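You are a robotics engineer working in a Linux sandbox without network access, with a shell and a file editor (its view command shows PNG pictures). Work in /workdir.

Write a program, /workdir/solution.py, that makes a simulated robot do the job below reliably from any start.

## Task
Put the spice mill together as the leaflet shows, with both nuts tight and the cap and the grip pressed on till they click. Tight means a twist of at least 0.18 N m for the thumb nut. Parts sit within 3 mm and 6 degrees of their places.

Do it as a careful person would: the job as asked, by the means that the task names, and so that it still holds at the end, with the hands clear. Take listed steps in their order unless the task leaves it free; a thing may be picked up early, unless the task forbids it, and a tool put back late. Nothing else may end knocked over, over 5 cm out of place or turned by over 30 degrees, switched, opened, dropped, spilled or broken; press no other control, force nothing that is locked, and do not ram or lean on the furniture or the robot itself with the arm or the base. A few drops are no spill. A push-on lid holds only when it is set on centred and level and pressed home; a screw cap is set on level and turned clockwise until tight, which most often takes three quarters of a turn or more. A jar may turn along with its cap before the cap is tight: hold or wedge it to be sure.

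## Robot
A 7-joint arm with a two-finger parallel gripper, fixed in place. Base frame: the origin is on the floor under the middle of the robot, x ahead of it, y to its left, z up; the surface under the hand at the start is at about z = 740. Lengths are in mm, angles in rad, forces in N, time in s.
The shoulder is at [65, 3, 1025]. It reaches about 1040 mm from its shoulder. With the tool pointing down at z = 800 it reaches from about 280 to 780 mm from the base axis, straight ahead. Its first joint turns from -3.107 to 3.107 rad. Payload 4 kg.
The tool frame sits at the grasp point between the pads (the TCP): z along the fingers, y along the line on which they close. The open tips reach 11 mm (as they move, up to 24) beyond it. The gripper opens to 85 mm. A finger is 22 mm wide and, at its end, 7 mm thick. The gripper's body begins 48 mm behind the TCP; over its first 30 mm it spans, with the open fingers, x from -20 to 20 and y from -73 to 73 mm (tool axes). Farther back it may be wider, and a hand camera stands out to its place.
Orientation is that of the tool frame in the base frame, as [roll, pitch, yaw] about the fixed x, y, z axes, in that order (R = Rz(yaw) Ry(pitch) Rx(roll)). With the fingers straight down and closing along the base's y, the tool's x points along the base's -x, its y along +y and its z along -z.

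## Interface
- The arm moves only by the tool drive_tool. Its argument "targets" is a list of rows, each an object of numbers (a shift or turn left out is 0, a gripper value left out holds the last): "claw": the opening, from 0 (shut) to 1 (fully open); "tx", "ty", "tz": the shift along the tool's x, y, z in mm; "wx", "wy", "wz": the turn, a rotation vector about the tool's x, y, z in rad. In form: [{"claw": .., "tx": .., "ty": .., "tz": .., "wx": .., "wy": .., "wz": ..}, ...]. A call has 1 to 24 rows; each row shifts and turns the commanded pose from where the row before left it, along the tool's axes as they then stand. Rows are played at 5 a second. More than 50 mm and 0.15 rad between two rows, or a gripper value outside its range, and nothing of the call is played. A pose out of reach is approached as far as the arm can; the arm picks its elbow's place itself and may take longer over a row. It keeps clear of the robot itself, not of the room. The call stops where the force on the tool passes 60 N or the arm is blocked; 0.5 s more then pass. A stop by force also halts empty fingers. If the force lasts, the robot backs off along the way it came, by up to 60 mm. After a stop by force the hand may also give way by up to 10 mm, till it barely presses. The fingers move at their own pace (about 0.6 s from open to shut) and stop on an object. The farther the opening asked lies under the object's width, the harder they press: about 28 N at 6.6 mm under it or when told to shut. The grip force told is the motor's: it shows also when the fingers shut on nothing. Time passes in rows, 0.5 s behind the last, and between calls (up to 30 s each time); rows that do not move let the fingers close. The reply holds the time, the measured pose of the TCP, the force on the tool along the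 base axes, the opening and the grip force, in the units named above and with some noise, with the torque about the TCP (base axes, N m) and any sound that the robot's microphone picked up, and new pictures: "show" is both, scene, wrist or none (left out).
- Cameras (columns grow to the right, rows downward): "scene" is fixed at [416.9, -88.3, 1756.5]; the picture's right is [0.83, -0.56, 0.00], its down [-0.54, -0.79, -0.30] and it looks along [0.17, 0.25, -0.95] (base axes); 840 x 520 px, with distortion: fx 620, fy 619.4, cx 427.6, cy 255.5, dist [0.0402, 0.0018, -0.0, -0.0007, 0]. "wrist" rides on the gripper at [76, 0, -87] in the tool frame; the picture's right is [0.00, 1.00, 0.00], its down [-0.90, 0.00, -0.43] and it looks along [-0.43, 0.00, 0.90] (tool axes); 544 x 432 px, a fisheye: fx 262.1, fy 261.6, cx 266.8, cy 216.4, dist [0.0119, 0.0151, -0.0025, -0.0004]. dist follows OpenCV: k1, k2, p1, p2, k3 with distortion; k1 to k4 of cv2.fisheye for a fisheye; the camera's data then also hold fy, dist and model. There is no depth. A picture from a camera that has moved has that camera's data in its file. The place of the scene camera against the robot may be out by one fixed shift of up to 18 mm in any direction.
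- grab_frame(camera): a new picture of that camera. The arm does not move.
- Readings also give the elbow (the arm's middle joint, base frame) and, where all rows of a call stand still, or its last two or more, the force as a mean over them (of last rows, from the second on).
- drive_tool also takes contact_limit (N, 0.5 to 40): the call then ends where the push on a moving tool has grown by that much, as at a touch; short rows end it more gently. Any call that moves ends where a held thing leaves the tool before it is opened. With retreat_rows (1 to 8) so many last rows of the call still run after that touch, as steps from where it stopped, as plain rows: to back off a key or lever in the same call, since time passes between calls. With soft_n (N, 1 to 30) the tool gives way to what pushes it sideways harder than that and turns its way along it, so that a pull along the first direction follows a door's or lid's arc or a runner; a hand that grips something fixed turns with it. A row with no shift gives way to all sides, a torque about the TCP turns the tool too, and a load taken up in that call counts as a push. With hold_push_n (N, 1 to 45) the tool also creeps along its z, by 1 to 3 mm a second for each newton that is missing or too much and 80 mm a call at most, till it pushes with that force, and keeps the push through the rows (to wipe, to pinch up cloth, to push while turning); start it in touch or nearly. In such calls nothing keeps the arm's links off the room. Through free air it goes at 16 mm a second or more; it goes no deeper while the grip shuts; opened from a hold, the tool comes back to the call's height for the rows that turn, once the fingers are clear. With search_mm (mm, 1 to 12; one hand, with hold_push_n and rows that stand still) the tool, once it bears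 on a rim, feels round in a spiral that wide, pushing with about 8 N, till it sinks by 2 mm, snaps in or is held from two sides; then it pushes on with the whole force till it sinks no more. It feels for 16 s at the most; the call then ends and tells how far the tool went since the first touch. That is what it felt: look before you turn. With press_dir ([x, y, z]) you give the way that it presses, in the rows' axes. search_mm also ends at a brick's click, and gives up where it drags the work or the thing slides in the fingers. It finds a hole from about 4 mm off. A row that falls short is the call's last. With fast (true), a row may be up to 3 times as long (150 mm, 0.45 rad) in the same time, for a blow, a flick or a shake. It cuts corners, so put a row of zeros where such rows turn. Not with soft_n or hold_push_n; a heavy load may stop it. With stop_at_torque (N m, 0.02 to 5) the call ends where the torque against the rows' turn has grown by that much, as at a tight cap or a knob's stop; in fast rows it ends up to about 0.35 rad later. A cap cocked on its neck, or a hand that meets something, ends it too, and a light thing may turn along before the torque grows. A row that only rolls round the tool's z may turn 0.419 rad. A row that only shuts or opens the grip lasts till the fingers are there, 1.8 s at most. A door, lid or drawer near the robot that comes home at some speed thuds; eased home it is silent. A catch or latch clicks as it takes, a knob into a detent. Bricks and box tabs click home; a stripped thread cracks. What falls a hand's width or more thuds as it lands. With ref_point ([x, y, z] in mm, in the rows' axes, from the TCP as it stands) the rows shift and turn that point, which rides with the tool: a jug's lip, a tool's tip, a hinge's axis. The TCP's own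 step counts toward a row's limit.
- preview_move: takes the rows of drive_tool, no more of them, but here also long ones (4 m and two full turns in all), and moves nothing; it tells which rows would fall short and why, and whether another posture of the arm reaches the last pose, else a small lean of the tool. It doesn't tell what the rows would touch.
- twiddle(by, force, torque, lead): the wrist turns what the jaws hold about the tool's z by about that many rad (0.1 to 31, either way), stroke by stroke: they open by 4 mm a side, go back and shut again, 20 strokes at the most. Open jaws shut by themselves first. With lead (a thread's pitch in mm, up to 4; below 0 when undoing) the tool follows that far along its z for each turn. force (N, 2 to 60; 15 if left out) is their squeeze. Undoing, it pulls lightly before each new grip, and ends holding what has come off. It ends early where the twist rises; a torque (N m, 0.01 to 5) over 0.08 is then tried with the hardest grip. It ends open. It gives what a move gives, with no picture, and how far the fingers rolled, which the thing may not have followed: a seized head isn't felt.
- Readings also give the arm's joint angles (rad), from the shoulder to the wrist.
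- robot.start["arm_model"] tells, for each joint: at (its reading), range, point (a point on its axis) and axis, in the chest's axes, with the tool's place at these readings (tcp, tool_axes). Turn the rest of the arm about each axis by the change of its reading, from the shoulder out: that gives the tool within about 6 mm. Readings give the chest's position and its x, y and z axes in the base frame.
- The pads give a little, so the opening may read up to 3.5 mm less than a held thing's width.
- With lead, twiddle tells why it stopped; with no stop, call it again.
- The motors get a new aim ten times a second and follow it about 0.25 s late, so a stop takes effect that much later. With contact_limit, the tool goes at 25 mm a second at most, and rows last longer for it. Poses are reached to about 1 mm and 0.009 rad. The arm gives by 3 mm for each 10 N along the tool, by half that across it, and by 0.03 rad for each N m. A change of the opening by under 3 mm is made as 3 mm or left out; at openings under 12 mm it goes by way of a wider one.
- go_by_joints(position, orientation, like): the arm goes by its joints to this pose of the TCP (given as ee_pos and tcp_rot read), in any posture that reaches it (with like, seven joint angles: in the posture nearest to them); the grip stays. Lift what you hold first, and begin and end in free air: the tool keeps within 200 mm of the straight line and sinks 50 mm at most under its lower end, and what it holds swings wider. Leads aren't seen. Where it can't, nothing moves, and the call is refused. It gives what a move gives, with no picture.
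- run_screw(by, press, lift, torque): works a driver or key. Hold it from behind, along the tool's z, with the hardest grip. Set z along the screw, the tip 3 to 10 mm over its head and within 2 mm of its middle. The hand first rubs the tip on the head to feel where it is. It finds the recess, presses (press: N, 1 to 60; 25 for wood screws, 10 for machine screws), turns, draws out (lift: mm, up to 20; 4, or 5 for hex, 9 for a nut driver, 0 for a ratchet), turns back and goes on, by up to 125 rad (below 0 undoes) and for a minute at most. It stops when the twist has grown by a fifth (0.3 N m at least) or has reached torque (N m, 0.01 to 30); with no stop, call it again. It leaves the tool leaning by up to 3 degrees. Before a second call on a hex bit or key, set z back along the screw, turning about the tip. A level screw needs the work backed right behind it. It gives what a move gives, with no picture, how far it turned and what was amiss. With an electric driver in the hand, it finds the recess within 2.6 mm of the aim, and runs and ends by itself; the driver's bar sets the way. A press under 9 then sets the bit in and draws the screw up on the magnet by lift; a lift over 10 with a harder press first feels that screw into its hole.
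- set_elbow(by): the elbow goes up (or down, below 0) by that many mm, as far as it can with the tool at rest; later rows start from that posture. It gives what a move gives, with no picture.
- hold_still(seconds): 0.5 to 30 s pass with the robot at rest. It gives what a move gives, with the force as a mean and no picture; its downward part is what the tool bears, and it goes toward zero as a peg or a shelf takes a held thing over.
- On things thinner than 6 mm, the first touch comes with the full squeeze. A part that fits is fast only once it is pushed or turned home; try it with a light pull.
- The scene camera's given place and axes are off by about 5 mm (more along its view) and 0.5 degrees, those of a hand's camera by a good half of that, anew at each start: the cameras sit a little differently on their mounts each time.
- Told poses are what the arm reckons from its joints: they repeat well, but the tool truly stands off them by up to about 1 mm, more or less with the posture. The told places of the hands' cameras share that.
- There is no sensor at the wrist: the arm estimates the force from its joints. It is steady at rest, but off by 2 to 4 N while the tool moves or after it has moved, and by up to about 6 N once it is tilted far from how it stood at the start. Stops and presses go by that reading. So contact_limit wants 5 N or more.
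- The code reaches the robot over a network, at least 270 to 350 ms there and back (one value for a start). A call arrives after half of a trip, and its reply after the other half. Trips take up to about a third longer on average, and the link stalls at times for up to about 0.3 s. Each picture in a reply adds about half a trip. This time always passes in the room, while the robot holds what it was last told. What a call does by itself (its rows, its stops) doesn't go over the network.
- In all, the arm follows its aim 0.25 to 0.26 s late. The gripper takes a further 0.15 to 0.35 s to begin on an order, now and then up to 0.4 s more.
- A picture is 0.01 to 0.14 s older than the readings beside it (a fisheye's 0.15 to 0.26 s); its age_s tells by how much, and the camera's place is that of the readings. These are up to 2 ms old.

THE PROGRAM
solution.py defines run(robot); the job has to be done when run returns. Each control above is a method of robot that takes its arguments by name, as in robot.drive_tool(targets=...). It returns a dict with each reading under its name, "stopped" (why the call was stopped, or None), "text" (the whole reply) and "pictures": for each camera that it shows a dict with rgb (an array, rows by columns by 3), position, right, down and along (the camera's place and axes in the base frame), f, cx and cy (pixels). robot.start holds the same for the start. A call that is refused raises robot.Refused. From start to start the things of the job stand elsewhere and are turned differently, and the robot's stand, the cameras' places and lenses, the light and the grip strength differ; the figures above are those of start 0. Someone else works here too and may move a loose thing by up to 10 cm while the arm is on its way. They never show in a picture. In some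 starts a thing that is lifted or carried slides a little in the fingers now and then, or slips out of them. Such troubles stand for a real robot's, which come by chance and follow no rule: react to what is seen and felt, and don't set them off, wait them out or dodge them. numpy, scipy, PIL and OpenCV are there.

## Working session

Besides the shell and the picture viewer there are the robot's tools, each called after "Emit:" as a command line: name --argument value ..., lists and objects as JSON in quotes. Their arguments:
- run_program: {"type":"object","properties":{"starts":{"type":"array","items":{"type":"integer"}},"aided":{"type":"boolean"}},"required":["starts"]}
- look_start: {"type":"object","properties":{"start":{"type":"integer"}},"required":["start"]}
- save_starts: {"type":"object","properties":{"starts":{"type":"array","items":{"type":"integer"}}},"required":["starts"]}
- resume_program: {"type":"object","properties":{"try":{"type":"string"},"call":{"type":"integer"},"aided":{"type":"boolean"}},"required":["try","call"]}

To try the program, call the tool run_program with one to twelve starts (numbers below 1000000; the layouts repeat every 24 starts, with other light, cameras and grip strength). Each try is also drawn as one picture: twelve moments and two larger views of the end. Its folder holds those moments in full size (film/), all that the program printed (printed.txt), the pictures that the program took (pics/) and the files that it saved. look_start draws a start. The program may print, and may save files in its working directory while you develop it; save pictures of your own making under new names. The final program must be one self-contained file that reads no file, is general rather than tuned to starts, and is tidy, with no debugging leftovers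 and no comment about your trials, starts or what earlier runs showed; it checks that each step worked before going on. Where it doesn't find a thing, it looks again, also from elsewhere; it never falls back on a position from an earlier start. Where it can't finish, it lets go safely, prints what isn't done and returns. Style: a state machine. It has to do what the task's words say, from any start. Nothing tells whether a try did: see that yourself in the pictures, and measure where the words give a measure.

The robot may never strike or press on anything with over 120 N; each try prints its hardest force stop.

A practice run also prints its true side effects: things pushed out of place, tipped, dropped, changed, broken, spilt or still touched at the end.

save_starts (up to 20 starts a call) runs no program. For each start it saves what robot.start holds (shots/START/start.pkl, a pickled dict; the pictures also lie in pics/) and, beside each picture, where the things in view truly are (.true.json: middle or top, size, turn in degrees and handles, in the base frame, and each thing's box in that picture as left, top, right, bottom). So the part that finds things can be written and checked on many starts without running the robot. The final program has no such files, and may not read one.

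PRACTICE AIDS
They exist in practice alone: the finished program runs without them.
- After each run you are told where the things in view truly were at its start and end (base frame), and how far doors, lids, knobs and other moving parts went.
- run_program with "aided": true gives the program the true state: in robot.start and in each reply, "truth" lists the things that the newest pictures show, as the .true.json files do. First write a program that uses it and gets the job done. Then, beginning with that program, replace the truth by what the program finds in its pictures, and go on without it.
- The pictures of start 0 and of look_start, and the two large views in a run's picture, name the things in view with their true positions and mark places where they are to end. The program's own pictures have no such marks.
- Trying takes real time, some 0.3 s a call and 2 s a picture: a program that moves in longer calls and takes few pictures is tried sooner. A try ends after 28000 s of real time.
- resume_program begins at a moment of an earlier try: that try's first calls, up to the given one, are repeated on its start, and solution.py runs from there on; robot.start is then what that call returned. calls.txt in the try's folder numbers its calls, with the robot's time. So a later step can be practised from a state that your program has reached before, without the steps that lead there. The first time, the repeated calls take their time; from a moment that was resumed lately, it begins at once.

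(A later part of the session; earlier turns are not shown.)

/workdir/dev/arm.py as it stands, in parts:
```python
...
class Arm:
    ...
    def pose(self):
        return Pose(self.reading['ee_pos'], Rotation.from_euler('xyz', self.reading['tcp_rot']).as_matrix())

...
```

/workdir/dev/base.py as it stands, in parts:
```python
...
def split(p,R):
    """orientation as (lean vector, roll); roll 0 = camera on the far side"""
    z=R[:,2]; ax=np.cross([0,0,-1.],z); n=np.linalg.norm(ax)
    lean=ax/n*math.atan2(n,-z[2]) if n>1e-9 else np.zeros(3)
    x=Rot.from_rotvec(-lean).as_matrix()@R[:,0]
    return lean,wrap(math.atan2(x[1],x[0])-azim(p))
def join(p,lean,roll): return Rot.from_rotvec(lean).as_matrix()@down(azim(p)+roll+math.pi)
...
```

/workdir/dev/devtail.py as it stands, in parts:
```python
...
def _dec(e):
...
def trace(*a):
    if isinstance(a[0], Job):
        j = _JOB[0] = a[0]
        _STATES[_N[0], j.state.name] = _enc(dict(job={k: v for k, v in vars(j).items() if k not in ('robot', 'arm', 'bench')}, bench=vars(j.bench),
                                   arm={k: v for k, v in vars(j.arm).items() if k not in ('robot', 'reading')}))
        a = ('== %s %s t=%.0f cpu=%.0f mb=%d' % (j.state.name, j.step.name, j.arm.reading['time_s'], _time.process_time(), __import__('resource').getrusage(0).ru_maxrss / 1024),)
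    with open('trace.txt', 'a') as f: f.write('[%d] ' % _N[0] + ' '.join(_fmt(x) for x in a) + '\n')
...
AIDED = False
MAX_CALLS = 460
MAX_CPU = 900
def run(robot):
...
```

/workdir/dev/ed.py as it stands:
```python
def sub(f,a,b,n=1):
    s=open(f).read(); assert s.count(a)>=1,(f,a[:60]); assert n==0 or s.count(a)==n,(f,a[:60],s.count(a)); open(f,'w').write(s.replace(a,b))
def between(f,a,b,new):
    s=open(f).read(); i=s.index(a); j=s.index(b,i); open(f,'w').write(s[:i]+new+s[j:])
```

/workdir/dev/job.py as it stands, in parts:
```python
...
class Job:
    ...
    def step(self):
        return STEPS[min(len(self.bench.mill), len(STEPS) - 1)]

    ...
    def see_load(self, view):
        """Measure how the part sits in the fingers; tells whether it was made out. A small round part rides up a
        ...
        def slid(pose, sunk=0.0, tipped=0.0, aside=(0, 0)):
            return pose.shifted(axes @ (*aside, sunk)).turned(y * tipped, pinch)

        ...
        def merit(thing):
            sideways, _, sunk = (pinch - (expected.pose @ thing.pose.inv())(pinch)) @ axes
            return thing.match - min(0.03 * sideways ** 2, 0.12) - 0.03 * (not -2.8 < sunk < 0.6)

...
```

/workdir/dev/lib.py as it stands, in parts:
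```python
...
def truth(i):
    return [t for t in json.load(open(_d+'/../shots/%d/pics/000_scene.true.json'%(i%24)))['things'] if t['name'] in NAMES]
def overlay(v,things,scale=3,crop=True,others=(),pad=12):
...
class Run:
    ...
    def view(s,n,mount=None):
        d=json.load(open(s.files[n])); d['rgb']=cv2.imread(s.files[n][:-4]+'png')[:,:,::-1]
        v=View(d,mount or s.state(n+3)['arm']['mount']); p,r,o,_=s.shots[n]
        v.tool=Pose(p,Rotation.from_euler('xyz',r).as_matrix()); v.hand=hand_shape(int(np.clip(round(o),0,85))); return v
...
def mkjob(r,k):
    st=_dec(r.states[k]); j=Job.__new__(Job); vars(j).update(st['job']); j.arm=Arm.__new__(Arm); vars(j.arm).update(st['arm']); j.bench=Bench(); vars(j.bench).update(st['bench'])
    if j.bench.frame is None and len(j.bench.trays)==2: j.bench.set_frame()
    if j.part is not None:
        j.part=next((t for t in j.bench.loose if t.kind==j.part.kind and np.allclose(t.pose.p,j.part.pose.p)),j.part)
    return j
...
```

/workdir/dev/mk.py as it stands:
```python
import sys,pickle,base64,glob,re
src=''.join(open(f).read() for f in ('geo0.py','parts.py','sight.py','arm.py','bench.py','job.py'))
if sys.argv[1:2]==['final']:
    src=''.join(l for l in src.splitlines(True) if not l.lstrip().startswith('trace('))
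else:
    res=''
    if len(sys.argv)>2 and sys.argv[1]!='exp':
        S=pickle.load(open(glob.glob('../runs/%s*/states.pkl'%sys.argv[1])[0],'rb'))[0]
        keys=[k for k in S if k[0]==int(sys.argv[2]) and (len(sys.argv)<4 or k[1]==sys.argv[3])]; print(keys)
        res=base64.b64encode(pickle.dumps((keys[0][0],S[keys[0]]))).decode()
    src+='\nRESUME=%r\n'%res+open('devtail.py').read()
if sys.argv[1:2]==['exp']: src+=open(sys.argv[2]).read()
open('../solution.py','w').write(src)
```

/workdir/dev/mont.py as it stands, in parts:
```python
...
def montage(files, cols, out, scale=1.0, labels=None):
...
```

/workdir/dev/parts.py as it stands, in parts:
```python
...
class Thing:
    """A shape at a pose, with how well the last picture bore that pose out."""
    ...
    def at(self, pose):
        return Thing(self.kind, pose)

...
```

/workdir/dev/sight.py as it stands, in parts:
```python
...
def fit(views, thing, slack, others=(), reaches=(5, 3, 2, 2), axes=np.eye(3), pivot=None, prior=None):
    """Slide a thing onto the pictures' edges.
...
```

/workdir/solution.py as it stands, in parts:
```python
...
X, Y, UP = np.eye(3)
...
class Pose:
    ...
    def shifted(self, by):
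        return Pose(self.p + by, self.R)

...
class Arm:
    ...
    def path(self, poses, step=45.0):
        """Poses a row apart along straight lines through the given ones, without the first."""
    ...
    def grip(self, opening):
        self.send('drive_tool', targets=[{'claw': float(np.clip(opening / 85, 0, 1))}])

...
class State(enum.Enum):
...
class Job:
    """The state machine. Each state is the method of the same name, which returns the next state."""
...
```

Emit:
resume_program --try "025_start5" --call 278 --aided true

```text
start 5: the program crashed; ended at 1477 s after 87 calls; force stops 0; side effects: mill knob is still touched; picture: runs/038_start5/film.png
truly, at the start (base frame, mm): spice mill body middle [612.0, -139.0, 792.0], turned -153.0 degrees; spice catcher middle [661.0, 185.0, 762.0], turned -95.0 degrees; mill deck middle [753.0, 138.0, 756.0], turned -95.0 degrees; grinding ring middle [567.0, 93.0, 755.0], turned -95.0 degrees; grinding spindle middle [651.0, 76.0, 805.0], turned -95.0 degrees; brass hopper middle [744.0, -370.0, 767.0], turned -90.0 degrees; hopper cover middle [654.0, -310.0, 750.0], turned -90.0 degrees; red collar middle [654.0, -390.0, 750.0], turned -90.0 degrees; crank arm middle [562.0, -329.0, 756.0], turned -90.0 degrees; thumb nut middle [579.0, 232.0, 752.0], turned -95.0 degrees; thumb nut middle [574.0, 170.0, 752.0], turned -95.0 degrees; spindle cap middle [654.0, -450.0, 753.0], turned -90.0 degrees; crank grip middle [623.0, -456.0, 758.0], turned 54.0 degrees
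truly, at the end (base frame, mm): spice mill body middle [543.0, -110.0, 792.0], turned -102.0 degrees; spice catcher middle [531.0, -107.0, 771.0], turned -103.0 degrees; mill deck middle [544.0, -109.0, 821.0], turned -102.0 degrees; grinding ring middle [544.0, -109.0, 822.0], turned -109.0 degrees; brass hopper middle [543.0, -110.0, 854.0], turned -102.0 degrees; hopper cover middle [543.0, -110.0, 881.0], turned -59.0 degrees; red collar middle [543.0, -110.0, 891.0], turned -67.0 degrees; crank arm middle [536.0, -147.0, 906.0], turned -102.0 degrees; thumb nut middle [528.0, -176.0, 843.0], turned -154.0 degrees; thumb nut middle [558.0, -43.0, 843.0], turned -156.0 degrees; spindle cap middle [543.0, -110.0, 915.0], turned -127.0 degrees; crank grip middle [529.0, -185.0, 941.0], turned 87.0 degrees; blue mill tray middle [652.0, -370.0, 746.0], turned -90.0 degrees; spice mill leaflet middle [928.0, -125.0, 873.0], turned -90.0 degrees; teal mill tray middle [662.0, 145.0, 749.0], turned -95.0 degrees
crank arm: the fingers did not close on it
Traceback (most recent call last):
  File "solution.py", line 2426, in run
    job.run()
    ~~~~~~~^^
  File "solution.py", line 1493, in run
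    self.state = getattr(self, self.state.name.lower())()
                 ~~~~~~~~~~~~~~~~~~~~~~~~~~~~~~~~~~~~~~^^
  File "solution.py", line 2112, in insert
    if arm.feel(tool.shifted(-way * (left + 12)), 9, 10) > 8 or not arm.approach(tool, way, (left + 7, left + 2)):
                                                                    ~~~~~~~~~~~~^^^^^^^^^^^^^^^^^^^^^^^^^^^^^^^^^
  File "solution.py", line 1002, in approach
    short = self.feel(stop, force, 6.0 if left > 4 else 3.0)
  File "solution.py", line 983, in feel
    stopped = self.follow(leg, still=1, contact_limit=force)
  File "solution.py", line 954, in follow
    self.send('drive_tool', targets=rows[first:first + 24], **options, **picture)
    ~~~~~~~~~^^^^^^^^^^^^^^^^^^^^^^^^^^^^^^^^^^^^^^^^^^^^^^^^^^^^^^^^^^^^^^^^^^^^
  File "solution.py", line 941, in send
    self.reading = getattr(self.robot, control)(**arguments)
                   ~~~~~~~~~~~~~~~~~~~~~~~~~~~~^^^^^^^^^^^^^
  File "solution.py", line 2402, in f
    if _N[0] > MAX_CALLS or _time.process_time() > MAX_CPU: raise RuntimeError('too many calls')
                                                            ^^^^^^^^^^^^^^^^^^^^^^^^^^^^^^^^^^^^
RuntimeError: too many calls
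```

```bash
cd /workdir/dev; cp ../runs/035_start282/solution.py ../solution.py; grep -E "push|examined|SETBACK|grasp|closed|\] down|search arm|check|\] load" ../runs/038_start5/trace.txt | sed -E 's/ mb=.*//; s/  +/ /g' | cut -c1-130 | head -50
```

```text
[278] push [-55.68 39.04 0. ] [ 495.3 -227.09 777.91] ([ 0.06 -0.34 0. ], -0.13)
[287] pushed [-58. 34.79 4.49] (0.70, -0.80, 0.50)
[289] search arm ([ 427.95 -178.49 750.89], 0.70, 1.57)
[293] examined 3 [ 427.41 -178.77 751.25] [-0.54 -0.27 0.36] -36.80 90.37 0.69
[293] grasp [ 445.57 -220.55 766.4 ] ([ 0.73 -0.45 0. ], 1.40) 23.80 True ([0.71 0.18 0. ], -0.58)
[297] closed [ 0.1 -0. 2.31] 0.00 32.60 (-3.10, -0.40, 2.00)
[297] SETBACK the fingers did not close on it 
[301] search arm ([ 429.53 -180.2 750.91], 0.84, 1.57)
[305] examined 3 [ 428.41 -180.19 751.45] [-1.11 0.01 0.54] -30.70 89.39 0.72
[305] grasp [ 450.93 -219.71 766.4 ] ([ 0.77 -0.37 0. ], 1.50) 23.80 True ([0.63 0.33 0. ], -0.34)
[309] closed [ 0.85 -0. 0.89] 6.10 40.70 (-1.50, 1.40, 0.50)
[311] load [-0.38 0.42 0.18] [ 0. 0.01 -0.01] 0.70
[313] down 1.03 (1.00, 3.70, 2.10)
[319] examined 3 [ 416.81 -268.89 751. ] [ 0.55 -1.05 -1.08] -147.16 0.00 0.70
[319] grasp [ 447.92 -248.82 765.54] ([-0. -0. 0.], -2.00) 39.80 False ([0. 0. 0.], -1.56)
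[324] closed [0.02 0. 0.46] 22.00 43.50 (1.70, 0.80, 1.90)
[326] load [ 0.01 0.04 -0.3 ] [0. 0.01 0.01] 0.59
[334] check [ -0.71 -0.65 158.21] 8.23 0.80 0.72 (0.63, 0.71, 0.72, 0.63, 0.53, 0.42)
[335] grasp [ 650.68 -452.57 772.7 ] ([ 0.09 -0.2 0. ], 1.09) 35.90 False ([-0.05 -0.21 0. ], 0.00)
[339] closed [ 0.12 -0. 0.64] 17.70 42.50 (0.60, 0.70, 0.60)
[342] load [ 0. 1.1 -0.24] [-0. 0. -0.] 0.74
[356] check [ 1.05 -1.83 165.71] 0.86 59.94 0.75 (0.75, 0.76, 0.22, 0.32, 0.32)
[357] grasp [ 614.74 -443.68 775.5 ] ([-0.76 -0.69 0. ], 0.19) 46 False ([0.06 0.32 0. ], 0.19)
[361] closed [0.4 0. 0.53] 27.60 42.90 (-0.50, -0.40, -0.30)
[363] load [-0.68 1.51 -1.23] [-0. -0.01 0. ] 0.69
```

```bash
cd /workdir/dev; cat > exp_slide.py <<'E'

_SLIDES = [34, 22, 14]
_unplug = Job.unplug
def _slid_unplug(self):
    arm = self.arm
    run = arm.run
    def cheat(path, **k):
        if len(path) > 12 and _SLIDES:
            by = _SLIDES.pop(0); trace('SLIDE', by)
            start = arm.aim
            arm.grip(18); run(arm.path([start, start.shifted(UP * by)], 10), still=1); arm.grip(0)
            return run(arm.path([arm.aim, path[-1]], 3), **k)
        return run(path, **k)
    arm.run = cheat
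    try: return _unplug(self)
    finally: del arm.run
Job.unplug = _slid_unplug
_next = Job.next_step
Job.next_step = lambda self: State.DONE if len(self.bench.mill) > 4 else _next(self)
E
grep "== LIFT spindle" ../runs/033_start268/trace.txt; n=$(grep "== LIFT spindle" ../runs/033_start268/trace.txt | head -1 | sed -E 's/\[([0-9]+)\].*/\1/'); python mk.py 033_start268 $n LIFT; cat exp_slide.py >> ../solution.py; sed -i 's/^MAX_CALLS = 460/MAX_CALLS = 170/; s/^MAX_CPU = 900/MAX_CPU = 300/' ../solution.py
```

```text
[71] == LIFT spindle t=233 cpu=49 mb=627
[206] == LIFT spindle cap t=912 cpu=70 mb=627
[(71, 'LIFT')]
```

Emit:
resume_program --try "033_start268" --call 71 --aided true

```text
start 268: the program ran to its end; ended at 379 s after 55 calls; force stops 0; side effects: none; picture: runs/039_start268/film.png
truly, at the start (base frame, mm): spice mill body middle [602.0, -21.0, 792.0], turned -74.0 degrees; spice catcher middle [664.0, 297.0, 762.0], turned -96.0 degrees; mill deck middle [756.0, 248.0, 756.0], turned -96.0 degrees; grinding ring middle [569.0, 206.0, 755.0], turned -96.0 degrees; grinding spindle middle [653.0, 188.0, 805.0], turned -96.0 degrees; brass hopper middle [760.0, -278.0, 767.0], turned -86.0 degrees; hopper cover middle [666.0, -225.0, 750.0], turned -86.0 degrees; red collar middle [672.0, -305.0, 750.0], turned -86.0 degrees; crank arm middle [495.0, -368.0, 751.0], turned 91.0 degrees; thumb nut middle [583.0, 346.0, 752.0], turned -96.0 degrees; thumb nut middle [577.0, 284.0, 752.0], turned -96.0 degrees; spindle cap middle [676.0, -364.0, 753.0], turned -86.0 degrees; crank grip middle [591.0, -375.0, 758.0], turned 101.0 degrees; teal mill tray middle [665.0, 257.0, 749.0], turned -96.0 degrees
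truly, at the end (base frame, mm): spice mill body middle [567.0, -15.0, 792.0], turned -92.0 degrees; mill deck middle [567.0, -15.0, 821.0], turned -91.0 degrees; grinding ring middle [567.0, -15.0, 822.0], turned -122.0 degrees; grinding spindle middle [567.0, -15.0, 856.0], turned -74.0 degrees; brass hopper middle [760.0, -278.0, 767.0], turned -86.0 degrees; hopper cover middle [666.0, -225.0, 750.0], turned -86.0 degrees; red collar middle [672.0, -305.0, 750.0], turned -86.0 degrees; crank arm middle [495.0, -368.0, 751.0], turned 91.0 degrees; thumb nut middle [583.0, 346.0, 752.0], turned -96.0 degrees; thumb nut middle [577.0, 284.0, 752.0], turned -96.0 degrees; spindle cap middle [676.0, -364.0, 753.0], turned -86.0 degrees; crank grip middle [591.0, -375.0, 758.0], turned 101.0 degrees; teal mill tray middle [665.0, 257.0, 749.0], turned -96.0 degrees; blue mill tray middle [668.0, -285.0, 746.0], turned -86.0 degrees; spice mill leaflet middle [927.0, -20.0, 873.0], turned -90.0 degrees
spindle: it has not come out of its socket
spindle: it has not come out of its socket
```

```bash
cd /workdir/dev; cp ../runs/035_start282/solution.py ../solution.py; grep -E "SLIDE|unplug|examined|SETBACK|grasp|closed|\] down|\] in |check|\] load|tray" ../runs/039_start268/trace.txt | sed -E 's/ mb=.*//; s/  +/ /g' | cut -c1-130 | head -50
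```

```text
[72] SLIDE 34
[77] load [-0.17 -0.6 36.05] [ 0.01 -0.01 0. ] 0.57
[77] unplug 1.54 0.65 0.62 [ 4.54 -1.38 0. ]
[80] SETBACK it has not come out of its socket 
[85] tray teal tray 0.90 0.97 [ 0.67 -1.06 0. ]
[85] examined 3 [652.05 188.67 804.6 ] [ 1.76 0.23 -0.12] 85.03 0.00 0.71
[85] grasp [652.05 188.67 824. ] ([-0. -0. 0.], 0.91) 27.80 False ([0. 0. 0.], -0.26)
[89] closed [0.12 0. 0.5 ] 10.10 33.90 (-0.30, -0.20, 0.60)
[90] SLIDE 22
[95] load [ 0.1 -0.61 21.12] [ 0. -0. 0.] 0.62
[95] unplug 16.38 0.69 0.71 [2.43 2.9 0. ]
[98] SETBACK it has not come out of its socket 
[103] tray teal tray 0.88 0.96 [ 0.8 -1.27 0. ]
[103] examined 3 [652.77 188.48 804.6 ] [ 0.63 -0.03 -0.28] 84.66 0.00 0.70
[103] grasp [652.77 188.48 824. ] ([0. 0. 0.], 0.12) 27.80 False ([0. 0. 0.], 0.53)
[107] closed [-0.18 -0. 0.4 ] 10.10 33.20 (1.50, 0.10, 0.30)
[108] SLIDE 14
[113] load [ 0.16 -1.72 0. ] [-0. 0. -0.] 0.38
[113] unplug 38.39 0.63 0.59 [ 4.81 -1.74 0. ]
[114] load [0.11 0.43 7.51] [-0. 0. -0.] 0.48
[123] in 18.35 [-0.22 1.56 74.35] (-0.40, -0.20, 0.10) stopped in row 5: the force on the tool changed by as much as was asked; th
[126] check [ 0.16 0.1 56.2 ] 0.19 180.01 0.68 (0.68, 0.66, 0.52, 0.48, 0.49, 0.46)
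```

```bash
cd /workdir/dev; cat > t70.py <<'E'
from lib import *
from lib import _dec
r=Run('039_start268'); j=mkjob(r,(107,'LIFT')); ims=[]
for n in (113,114):
    v=r.view(n); e=Thing('spindle',v.tool@j.held); 
    for dy in (0,-1.3,1.3):
        out=[]
        for s in range(0,22,2):
            t=fit([v],e.at(e.pose.shifted(-UP*s+dy*v.tool.R[:,1])),(2,0.6,1,0.02,0.08,0.02)); out.append('%.0f:%.2f'%(e.pose.p[2]-t.pose.p[2],t.match))
        print(n,dy,' '.join(out))
    ims.append(overlay(v,[e.at(e.pose.shifted(-UP*14))],3,True,pad=25))
    print([ (t['name'],t.get('centre')) for t in (r.truth[n]['things'] if isinstance(r.truth[n],dict) else r.truth[n]) if 'grinding spindle' in t['name']], e.middle)
montage(ims,2,'m1.png')
E
python t70.py
```

```text
113 0 0:0.25 2:0.27 4:0.24 6:0.29 8:0.34 10:0.31 12:0.32 14:0.48 16:0.36 18:0.34 20:0.33
113 -1.3 0:0.38 2:0.42 4:0.45 6:0.46 8:0.49 10:0.47 12:0.52 14:0.57 16:0.55 18:0.47 20:0.46
113 1.3 0:0.23 2:0.24 4:0.25 6:0.30 8:0.27 10:0.30 12:0.28 14:0.30 16:0.29 18:0.31 20:0.33
[('grinding spindle', [653.0, 188.0, 829.0])] [653.05 188.1  843.  ]
114 0 0:0.24 2:0.17 4:0.34 6:0.33 8:0.36 10:0.40 12:0.42 14:0.51 16:0.46 18:0.46 20:0.45
114 -1.3 0:0.46 2:0.46 4:0.49 6:0.48 8:0.49 10:0.49 12:0.51 14:0.58 16:0.59 18:0.58 20:0.45
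114 1.3 0:0.26 2:0.28 4:0.27 6:0.27 8:0.23 10:0.26 12:0.31 14:0.31 16:0.28 18:0.30 20:0.30
[('grinding spindle', [516.0, -14.0, 890.0])] [515.47 -14.05 903.4 ]
```

```bash
cd /workdir; md5sum solution.py; ls dev | head -150; wc -l dev/geo0.py dev/parts.py dev/sight.py dev/arm.py dev/bench.py dev/job.py; ls runs | tail -10
```

```text
513c57f34e740df0c84b168b04c9f389  solution.py
arm.py
arm_d.txt
arm_e.txt
base.py
bench.py
bench_b.txt
bench_c.txt
bench_d.txt
bench_e.txt
col.py
devtail.py
dims.py
drop.py
e1.py
e10.py
e11.py
e12.py
e13.py
e14.py
e15.py
e16.py
e17.py
e2.py
e3.py
e4.py
e5.py
e6.py
e7.py
e8.py
e9.py
ed.py
exp1.py
exp2.py
exp3.py
exp_drag.py
exp_slide.py
fing.py
fing2.py
fit.pkl
geo.py
geo0.py
geo0_d.txt
geo0_e.txt
job.py
job_b.txt
job_c.txt
job_d.txt
job_e.txt
job_old.txt
la1.pkl
la2.pkl
lb1.pkl
lb2.pkl
lib.py
m1.png
m2.png
m3.png
mk.py
mk.sh
mont.py
noway.pkl
o0.txt
o1.txt
o2.txt
ov.py
parts.py
parts_d.txt
parts_e.txt
s283.pkl
show.py
sight.py
sight_b.txt
sight_c.txt
sight_d.txt
sight_e.txt
sight_old.py
st1.py
st2.py
synth0.pkl
synth1.pkl
t.png
t1.py
t10.py
t11.py
t12.py
t13.py
t14.py
t15.py
t16.py
t17.py
t18.py
t19.py
t2.py
t20.py
t21.py
t22.py
t23.py
t24.py
t25.py
t26.py
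t27.py
t28.py
t29.py
t3.py
t30.py
t31.py
t32.py
t33.py
t34.py
t35.py
t36.py
t37.py
t38.py
t39.py
t4.py
t40.py
t41.py
t42.py
t43.py
t44.py
t45.py
t46.py
t47.py
t48.py
t49.py
t5.py
t50.py
t51.py
t52.py
t53.py
t54.py
t55.py
t56.py
t57.py
t58.py
t59.py
t6.py
t60.py
t61.py
t62.py
t63.py
t64.py
t65.py
t66.py
t67.py
t68.py
t69.py
t7.py
t70.py
t8.py
   308 dev/geo0.py
   142 dev/parts.py
   398 dev/sight.py
   196 dev/arm.py
   358 dev/bench.py
   952 dev/job.py
  2354 total
035_start284
035_start285
035_start286
035_start287
035_start288
035_start289
036_start280
037_start5
038_start5
039_start268
```

```bash
cd /workdir/dev; grep -n "def see_load" -A75 bench.py job.py sight.py | head -150; cat t70.py; cat t66.py; cat t67.py
```

```text
job.py:552:    def see_load(self, view):
job.py-553-        """Measure how the part sits in the fingers; tells whether it was made out. A small round part rides up a
job.py-554-        little as they squeeze it; a part that has slid has gone downwards or tipped."""
job.py-555-        self.insist_on_load()
job.py-556-        expected, y = self.load(view.tool), view.tool.R[:, 1]
job.py-557-        pinch = view.tool((0, 0, tip_reach(self.arm.opening) - self.plan.grasp.hold.depth))
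job.py-558-        down = unit(y * y[2] - UP)
job.py-559-        axes = np.array([np.cross(y, down), y, down]).T
job.py-560-        risen, play = ((0,), (1.0, 0.8, 0.12)) if self.step.kind in REPEATS else ((-0.6, -2, -4, -6), (0.5, 0.8, 1.2))
job.py-561-
job.py-562-        def slid(pose, sunk=0.0, tipped=0.0, aside=(0, 0)):
job.py-563-            return pose.shifted(axes @ (*aside, sunk)).turned(y * tipped, pinch)
job.py-564-
job.py-565-        def refit(pose, slack=(*play, 0.008, 0.012, 0.008)):
job.py-566-            return fit([view], expected.at(pose), slack, axes=axes, pivot=pinch)
job.py-567-
job.py-568-        def merit(thing):
job.py-569-            sideways, _, sunk = (pinch - (expected.pose @ thing.pose.inv())(pinch)) @ axes
job.py-570-            return thing.match - min(0.03 * sideways ** 2, 0.12) - 0.03 * (not -2.8 < sunk < 0.6)
job.py-571-
job.py-572-        def beside(thing):
job.py-573-            tips = (-0.1, -0.05, 0.05, 0.1) if thing.kind in REPEATS else ()
job.py-574-            spins = np.arange(-6, 7) * 0.04 if thing.kind == 'hopper' else ()
job.py-575-            return ([slid(thing.pose, sunk) for sunk in (-1.5, 1.5)] + [slid(thing.pose, tipped=a) for a in tips]
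job.py-576-                    + [thing.pose @ upright((0, 0, 0), a) for a in spins])
job.py-577-
job.py-578-        seeds = ([slid(expected.pose, sunk) for sunk in (*risen, 1.5, 3, 5, 7.5)]
job.py-579-                 + [slid(expected.pose, aside=aside) for aside in ((-1.6, 0), (1.6, 0), (0, -1.3), (0, 1.3))])
job.py-580-        found = climb(max(map(refit, seeds), key=merit), beside, refit, merit, 0.04)
job.py-581-        if merit(found) < 0.45:
job.py-582-            slides = np.arange(-9, ((pinch - expected.points) @ down).max(initial=14), 3)
job.py-583-            seeds = [slid(expected.pose, sunk, 0.08 * tips) for sunk in slides for tips in range(-7, 8)]
job.py-584-            seeds = sorted(seeds, key=lambda pose: -slide(view, expected.at(pose), 2)[0])[:6]
job.py-585-            seeds += [slid(expected.pose, sunk) for sunk in slides if sunk > 7.5]
job.py-586-            other = max((refit(pose, (2, 0.6, 1, 0.02, 0.08, 0.02)) for pose in seeds), key=merit)
job.py-587-            found = other if merit(other) > max(merit(found) + 0.05, 0.33) else found
job.py-588-        trace('load', view.tool.R.T @ (found.middle - expected.middle), view.tool.R.T @ turn_of(found.pose.R @ expected.pose.R.T), found.match)
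job.py-589-        if found.match > 0.28:
job.py-590-            self.held = view.tool.inv() @ found.pose
job.py-591-        return found.match > 0.28
job.py-592-
job.py-593-    def read_square(self):
job.py-594-        """Look straight down on the spindle to see how its square is turned."""
job.py-595-        R = self.arm.posed(self.body.p, np.zeros(3), 0.0).R
job.py-596-        view = self.look_from(Pose(self.body((0, 0, 235)) - R @ LENS, R))
job.py-597-        collar = fit([view], self.bench.mill[-1], (2, 2, 0.1, 0.001, 0.001, 0.001), reaches=(10, 6, 3, 2))
job.py-598-        self.square = wrap(square_heading(view, collar.pose((0, 0, 17))) - self.body.yaw, math.pi / 2)
job.py-599-        trace('square', math.degrees(self.square), collar.match)
job.py-600-
job.py-601-    def fit_body(self, view, mill, hiders):
job.py-602-        return fit([view], mill[0], (3, 3, 0.2, 0.001, 0.001, 0.03), mill[1:] + hiders)
job.py-603-
job.py-604-    def see_mill(self, view, *hiders):
job.py-605-        """Measure where the body stands, and move the parts on it along."""
job.py-606-        def refit(pose):
job.py-607-            return self.fit_body(view, carried(self.bench.mill, self.body, pose), list(hiders))
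job.py-608-
job.py-609-        def beside(body):
job.py-610-            shifts = [upright(by * axis, 0) for by in (-6, -3, 3, 6) for axis in (X, Y)]
job.py-611-            return [body.pose @ move for move in shifts + [upright((0, 0, 0), a) for a in (-0.05, 0.05)]]
job.py-612-
job.py-613-        found = refit(self.body)
job.py-614-        if found.match < 0.62:
job.py-615-            found = climb(found, beside, refit, margin=0.1)
job.py-616-        trace('mill', found.pose.p, found.pose.p - self.body.p, math.degrees(found.pose.yaw - self.body.yaw), found.match)
job.py-617-        self.mill_lost = found.match < max(0.45 - 0.03 * self.setbacks[self.step], 0.3)
job.py-618-        if self.mill_lost:
job.py-619-            raise Setback('the mill is not clearly where it was')
job.py-620-        self.move_mill(found.pose)
job.py-621-
job.py-622-    def move_mill(self, pose):
job.py-623-        if self.seat and np.linalg.norm(pose.p - self.body.p) > 3:
job.py-624-            self.seat = pose @ self.body.inv() @ self.seat
job.py-625-        self.bench.mill = carried(self.bench.mill, self.body, pose)
job.py-626-
job.py-627-    def find_mill(self):
from lib import *
from lib import _dec
r=Run('039_start268'); j=mkjob(r,(107,'LIFT')); ims=[]
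for n in (113,114):
    v=r.view(n); e=Thing('spindle',v.tool@j.held); 
    for dy in (0,-1.3,1.3):
        out=[]
        for s in range(0,22,2):
            t=fit([v],e.at(e.pose.shifted(-UP*s+dy*v.tool.R[:,1])),(2,0.6,1,0.02,0.08,0.02)); out.append('%.0f:%.2f'%(e.pose.p[2]-t.pose.p[2],t.match))
        print(n,dy,' '.join(out))
    ims.append(overlay(v,[e.at(e.pose.shifted(-UP*14))],3,True,pad=25))
    print([ (t['name'],t.get('centre')) for t in (r.truth[n]['things'] if isinstance(r.truth[n],dict) else r.truth[n]) if 'grinding spindle' in t['name']], e.middle)
montage(ims,2,'m1.png')
from lib import *
import lib
lib.trace=lambda *a: print('   ',*[np.round(x,2) if not isinstance(x,str) and x is not None else x for x in a])
P=loadpics('035_start283')
mount,held,sp=[Pose(*a) for a in pickle.load(open('s283.pkl','rb'))]
r=Run('031_start259'); k=[k for k in r.states if k[1]=='AIM'][3]; j=mkjob(r,k); print(j.step.name)
j.arm.reading={'opening':9.9}
for n in (93,95,96,103,110,117):
    j.held=held; t0=time.time(); j.see_load(wview(P[n],mount,10)); print(n,'%.1fs'%(time.time()-t0))
# regression of see_load, and the new measurement right after unplugging
from lib import *
from lib import _dec
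import sys,lib
L=[]; lib.trace=lambda *a: L.append(a)
for name in runs(*sys.argv[1:]):
    r=Run(name); ks=list(r.states); out=[]
    for a,b in zip(ks,ks[1:]):
        ns=[n for n in r.files if a[0]<n<=b[0]]
        if a[1]=='AIM' and b[1]=='INSERT' and ns:
            j=mkjob(r,a); j.arm.reading={'opening':r.shots[ns[0]][2]}; j.see_load(r.view(ns[0])); old=_dec(r.states[b])['job']['held']
            d=np.abs(j.held(SHAPES[j.step.kind].edge_points)-old(SHAPES[j.step.kind].edge_points)).max()
            if d>0.4: out.append('%s@%d:%.1f(%.2f)'%(j.step.kind,ns[0],d,L[-1][3]))
        if a[1]=='LIFT' and len(ns)==2:
            j=mkjob(r,a); j.arm.reading={'opening':r.shots[ns[1]][2]}; j.see_load(r.view(ns[1])); out.append('unplug %s %s %.2f'%(L[-1][1].round(1),L[-1][2].round(2),L[-1][3]))
    print(name,*out,flush=True)
```

```bash
cd /workdir/dev; cp job.py job_f.txt; python - <<'E'
from ed import *
s=open('job.py').read()
old="""        if merit(found) < 0.45:
            slides = np.arange(-9, ((pinch - expected.points) @ down).max(initial=14), 3)
"""
new="""        if merit(found) < (0.55 if self.step.kind == 'spindle' else 0.45):
            slides = np.arange(-9, ((pinch - expected.points) @ down).max(initial=14), 3)
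"""
assert old in s
s=s.replace(old,new)
old="""            seeds += [slid(expected.pose, sunk) for sunk in slides if sunk > 7.5]
"""
new="""            seeds += [slid(expected.pose, sunk, aside=(0, by)) for sunk in slides if sunk > 7.5 for by in (-1.3, 0, 1.3)]
"""
assert old in s
s=s.replace(old,new)
open('job.py','w').write(s)
E
cat > t71.py <<'E'
from lib import *
import lib
lib.trace=lambda *a: print('   ',*[np.round(x,2) if not isinstance(x,str) and x is not None else x for x in a])
r=Run('039_start268')
for n in (113,114):
    j=mkjob(r,(107,'LIFT')); j.arm.reading={'opening':r.shots[n][2]}; t0=time.time(); j.see_load(r.view(n)); print(n,time.time()-t0)
E
python t71.py; python t66.py
```

```text
    load [-0.91 -1.48 15.11] [-0.01  0.    0.  ] 0.57
113 1.4837329387664795
    load [-0.39 -1.27 15.22] [-0.01  0.   -0.  ] 0.57
114 1.4389374256134033
spindle
    load [ 0.98  0.33 -0.  ] [ 0.    0.01 -0.  ] 0.67
93 0.3s
    load [-0.01  0.03 32.96] [ 0.01 -0.   -0.  ] 0.67
95 1.6s
    load [19.58  1.15 32.3 ] [-0.02  0.49  0.  ] 0.55
96 1.4s
    load [-4.57 -0.3  50.98] [-0.03  0.01  0.  ] 0.52
103 1.6s
    load [-4.74 -0.16 53.95] [-0.02  0.01  0.  ] 0.5
110 1.5s
    load [14.86  0.89 31.39] [-0.02  0.47  0.  ] 0.56
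117 1.5s
```

```bash
cd /workdir/dev; (timeout 500 python t67.py 033 > o0.txt 2>&1 &) ; timeout 500 python t67.py 032 > o1.txt 2>&1; sleep 5; cut -c1-220 o0.txt o1.txt; awk 'length>120' job.py | grep -v "trace(" 
```

```text
033_start265 unplug [-0.1 -0.9 -0. ] [-0.  0. -0.] 0.50
033_start266 unplug [-0.1  0.8  0. ] [0. 0. 0.] 0.53
033_start268 unplug [ 0.6 -1.2  0. ] [-0. -0.  0.] 0.60
033_start269 unplug [ 0.3  0.5 -0. ] [0.   0.01 0.  ] 0.50
033_start270 unplug [0.3 0.3 5. ] [-0.  0.  0.] 0.47
033_start271 unplug [ 0.1 -1.4  0. ] [-0.01  0.   -0.  ] 0.56
032_start260
032_start261
032_start262
032_start263
032_start264
032_start265
032_start266
032_start267
            seeds += [slid(expected.pose, sunk, aside=(0, by)) for sunk in slides if sunk > 7.5 for by in (-1.3, 0, 1.3)]
```

```bash
cd /workdir/dev; python - <<'E'
s=open('job.py').read()
old="""            seeds += [slid(expected.pose, sunk, aside=(0, by)) for sunk in slides if sunk > 7.5 for by in (-1.3, 0, 1.3)]
"""
new="""            seeds += [slid(expected.pose, sunk, aside=(0, by)) for sunk in slides[6:] for by in (-1.3, 0, 1.3)]
"""
assert old in s
s=s.replace(old,new)
open('job.py','w').write(s)
E
python -c "
import numpy as np; print(np.arange(-9,30,3)[6:])"; grep -n "load" ../runs/033_start270/printed.txt | cut -c1-160 | head -12; grep -n "def unplug" -A32 job.py
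```

```text
[ 9 12 15 18 21 24 27]
536:    def unplug(self):
537-        """Ease the spindle out of its socket with a twist; if it stays behind or the tray comes along, go back."""
538-        arm, start, axis = self.arm, self.arm.aim, self.part.pose.p
539-        tray = fit_outline(arm.view(), self.bench.trays['teal tray'])
540-        eased = [start.turned(UP * 0.1 * math.sin(k * math.pi / 3), axis).shifted(UP * 1.25 * k) for k in range(1, 13)]
541-        arm.run(eased + arm.path([eased[-1], arm.drawn_in(start.shifted(UP * self.headroom))], 10), still=2)
542-        view = arm.view()
543-        self.see_load(view)
544-        rise = self.load().pose.p[2] - axis[2]
545-        trace('unplug', rise, tray.match, outline_match(view, tray), tray.pose.p - self.bench.trays['teal tray'].pose.p)
546-        if rise < self.headroom / 2 or outline_match(view, tray) < 0.5 * tray.match - 0.05 * self.setbacks[self.step]:
547-            arm.feel(start.shifted(UP * max(self.headroom - rise, 0)), 9, 2.5)
548-            self.bench.foiled.append(self.plan.grasp.tool)
549-            self.release()
550-            raise Setback('it has not come out of its socket')
551-
552-    def see_load(self, view):
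553-        """Measure how the part sits in the fingers; tells whether it was made out. A small round part rides up a
554-        little as they squeeze it; a part that has slid has gone downwards or tipped."""
555-        self.insist_on_load()
556-        expected, y = self.load(view.tool), view.tool.R[:, 1]
557-        pinch = view.tool((0, 0, tip_reach(self.arm.opening) - self.plan.grasp.hold.depth))
558-        down = unit(y * y[2] - UP)
559-        axes = np.array([np.cross(y, down), y, down]).T
560-        risen, play = ((0,), (1.0, 0.8, 0.12)) if self.step.kind in REPEATS else ((-0.6, -2, -4, -6), (0.5, 0.8, 1.2))
561-
562-        def slid(pose, sunk=0.0, tipped=0.0, aside=(0, 0)):
563-            return pose.shifted(axes @ (*aside, sunk)).turned(y * tipped, pinch)
564-
565-        def refit(pose, slack=(*play, 0.008, 0.012, 0.008)):
566-            return fit([view], expected.at(pose), slack, axes=axes, pivot=pinch)
567-
568-        def merit(thing):
```

```bash
cd /workdir/dev; python - <<'E'
s=open('job.py').read()
old="""            seeds += [slid(expected.pose, sunk, aside=(0, by)) for sunk in slides[6:] for by in (-1.3, 0, 1.3)]
"""
new="""            asides = [(0, by) for by in (-1.3, 0, 1.3)]
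            seeds += [slid(expected.pose, sunk, aside=aside) for sunk in slides if sunk > 7.5 for aside in asides]
"""
assert old in s
s=s.replace(old,new)
open('job.py','w').write(s)
E
cat tr.sh; ls ../runs/033_start270; cat > t72.py <<'E'
from lib import *
from lib import _dec
import lib
lib.trace=lambda *a: print('   ',*[np.round(x,2) if not isinstance(x,str) and x is not None else x for x in a])
r=Run('033_start270'); ks=list(r.states)
for a,b,c in zip(ks,ks[1:],ks[2:]):
    ns=[n for n in r.files if a[0]<n<=b[0]]
    if a[1]=='LIFT' and len(ns)==2:
        j=mkjob(r,a); j.arm.reading={'opening':r.shots[ns[1]][2]}; j.see_load(r.view(ns[1])); print(a,b,c,ns)
        h0=_dec(r.states[a])['job']['held']
        for k in ks[ks.index(a):ks.index(a)+5]: print(k,(_dec(r.states[k])['job']['held'].p-h0.p).round(1))
        print(j.held.p-h0.p)
E
python t72.py
```

```text
#!/bin/bash
# tr.sh run [from-pattern] : compact trace
d=../runs/$1; [ -d $d ] || d=$(ls -d ../runs/$1* | head -1)
sed -n "/${2:-LOCATE body}/,\$p" $d/trace.txt | grep -v -E "${X:-search [a-z]+ (\(|None)|leg |== (PICK|AIM|INSERT|CHECK|SET_DOWN|RECOVER|LOCATE)|stopped: |\] pull}" | sed -E 's/stopped in row [0-9]+: the force on the tool changed by as much as was asked.*/TOUCH/; s/. stopped in row 3: it sank and bears again, or is held from two sides; the commanded pose is now the measured one/SANK/; s/the tool went since the first touch://; s/  +/ /g; s/\[ /[/g; s/ cpu=.*//' | cut -c1-${W:-160}
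calls.log
calls.txt
film
film.png
pics
printed.txt
solution.py
states.pkl
trace.txt
    load [0.28 0.3  5.  ] [-0.  0.  0.] 0.47
(79, 'LIFT') (82, 'AIM') (83, 'INSERT') [80, 82]
(79, 'LIFT') [0. 0. 0.]
(82, 'AIM') [0. 0. 0.]
(83, 'INSERT') [0.2 0.4 5. ]Traceback (most recent call last):
  File "/workdir/dev/t72.py", line 11, in <module>
    for k in ks[ks.index(a):ks.index(a)+5]: print(k,(_dec(r.states[k])['job']['held'].p-h0.p).round(1))
                                                     ^^^^^^^^^^^^^^^^^^^^^^^^^^^^^^^^^^
AttributeError: 'NoneType' object has no attribute 'p'
```

```bash
cd /workdir/dev; python mk.py final; cd ..; python -m py_compile solution.py && echo ok; grep -c trace solution.py; awk 'length>120' solution.py | wc -l; wc -l solution.py; python -m pyflakes solution.py 2>&1 | head; python - <<'E'
import ast,re
s=open('/workdir/solution.py').read()
t=ast.parse(s)
names=[]
for n in ast.walk(t):
    if isinstance(n,(ast.FunctionDef,ast.ClassDef)): names.append(n.name)
for n in t.body:
    if isinstance(n,ast.Assign):
        for x in n.targets:
            for y in ast.walk(x):
                if isinstance(y,ast.Name): names.append(y.id)
    if isinstance(n,(ast.Import,ast.ImportFrom)):
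        for a in n.names: names.append((a.asname or a.name).split('.')[0])
print([n for n in set(names) if len(re.findall(r'\b'+n+r'\b',s))<2 and not n.startswith('__')])
E
grep -n "#" solution.py | grep -i -E "trial|start [0-9]|run [0-9]|earlier|debug" ; grep -n "open(\|pickle\|truth" solution.py; md5sum solution.py
```

```text
ok
0
0
2321 solution.py
python3.13: No module named pyflakes
['recover', 'survey', 'finish', 'pick', 'give_up', 'locate', 'calibrate', 'lift', 'check', 'orient', 'press', 'screw', 'find_mill', 'examine']
de5a72710a07a3b25662429b993ff3ac  solution.py
```

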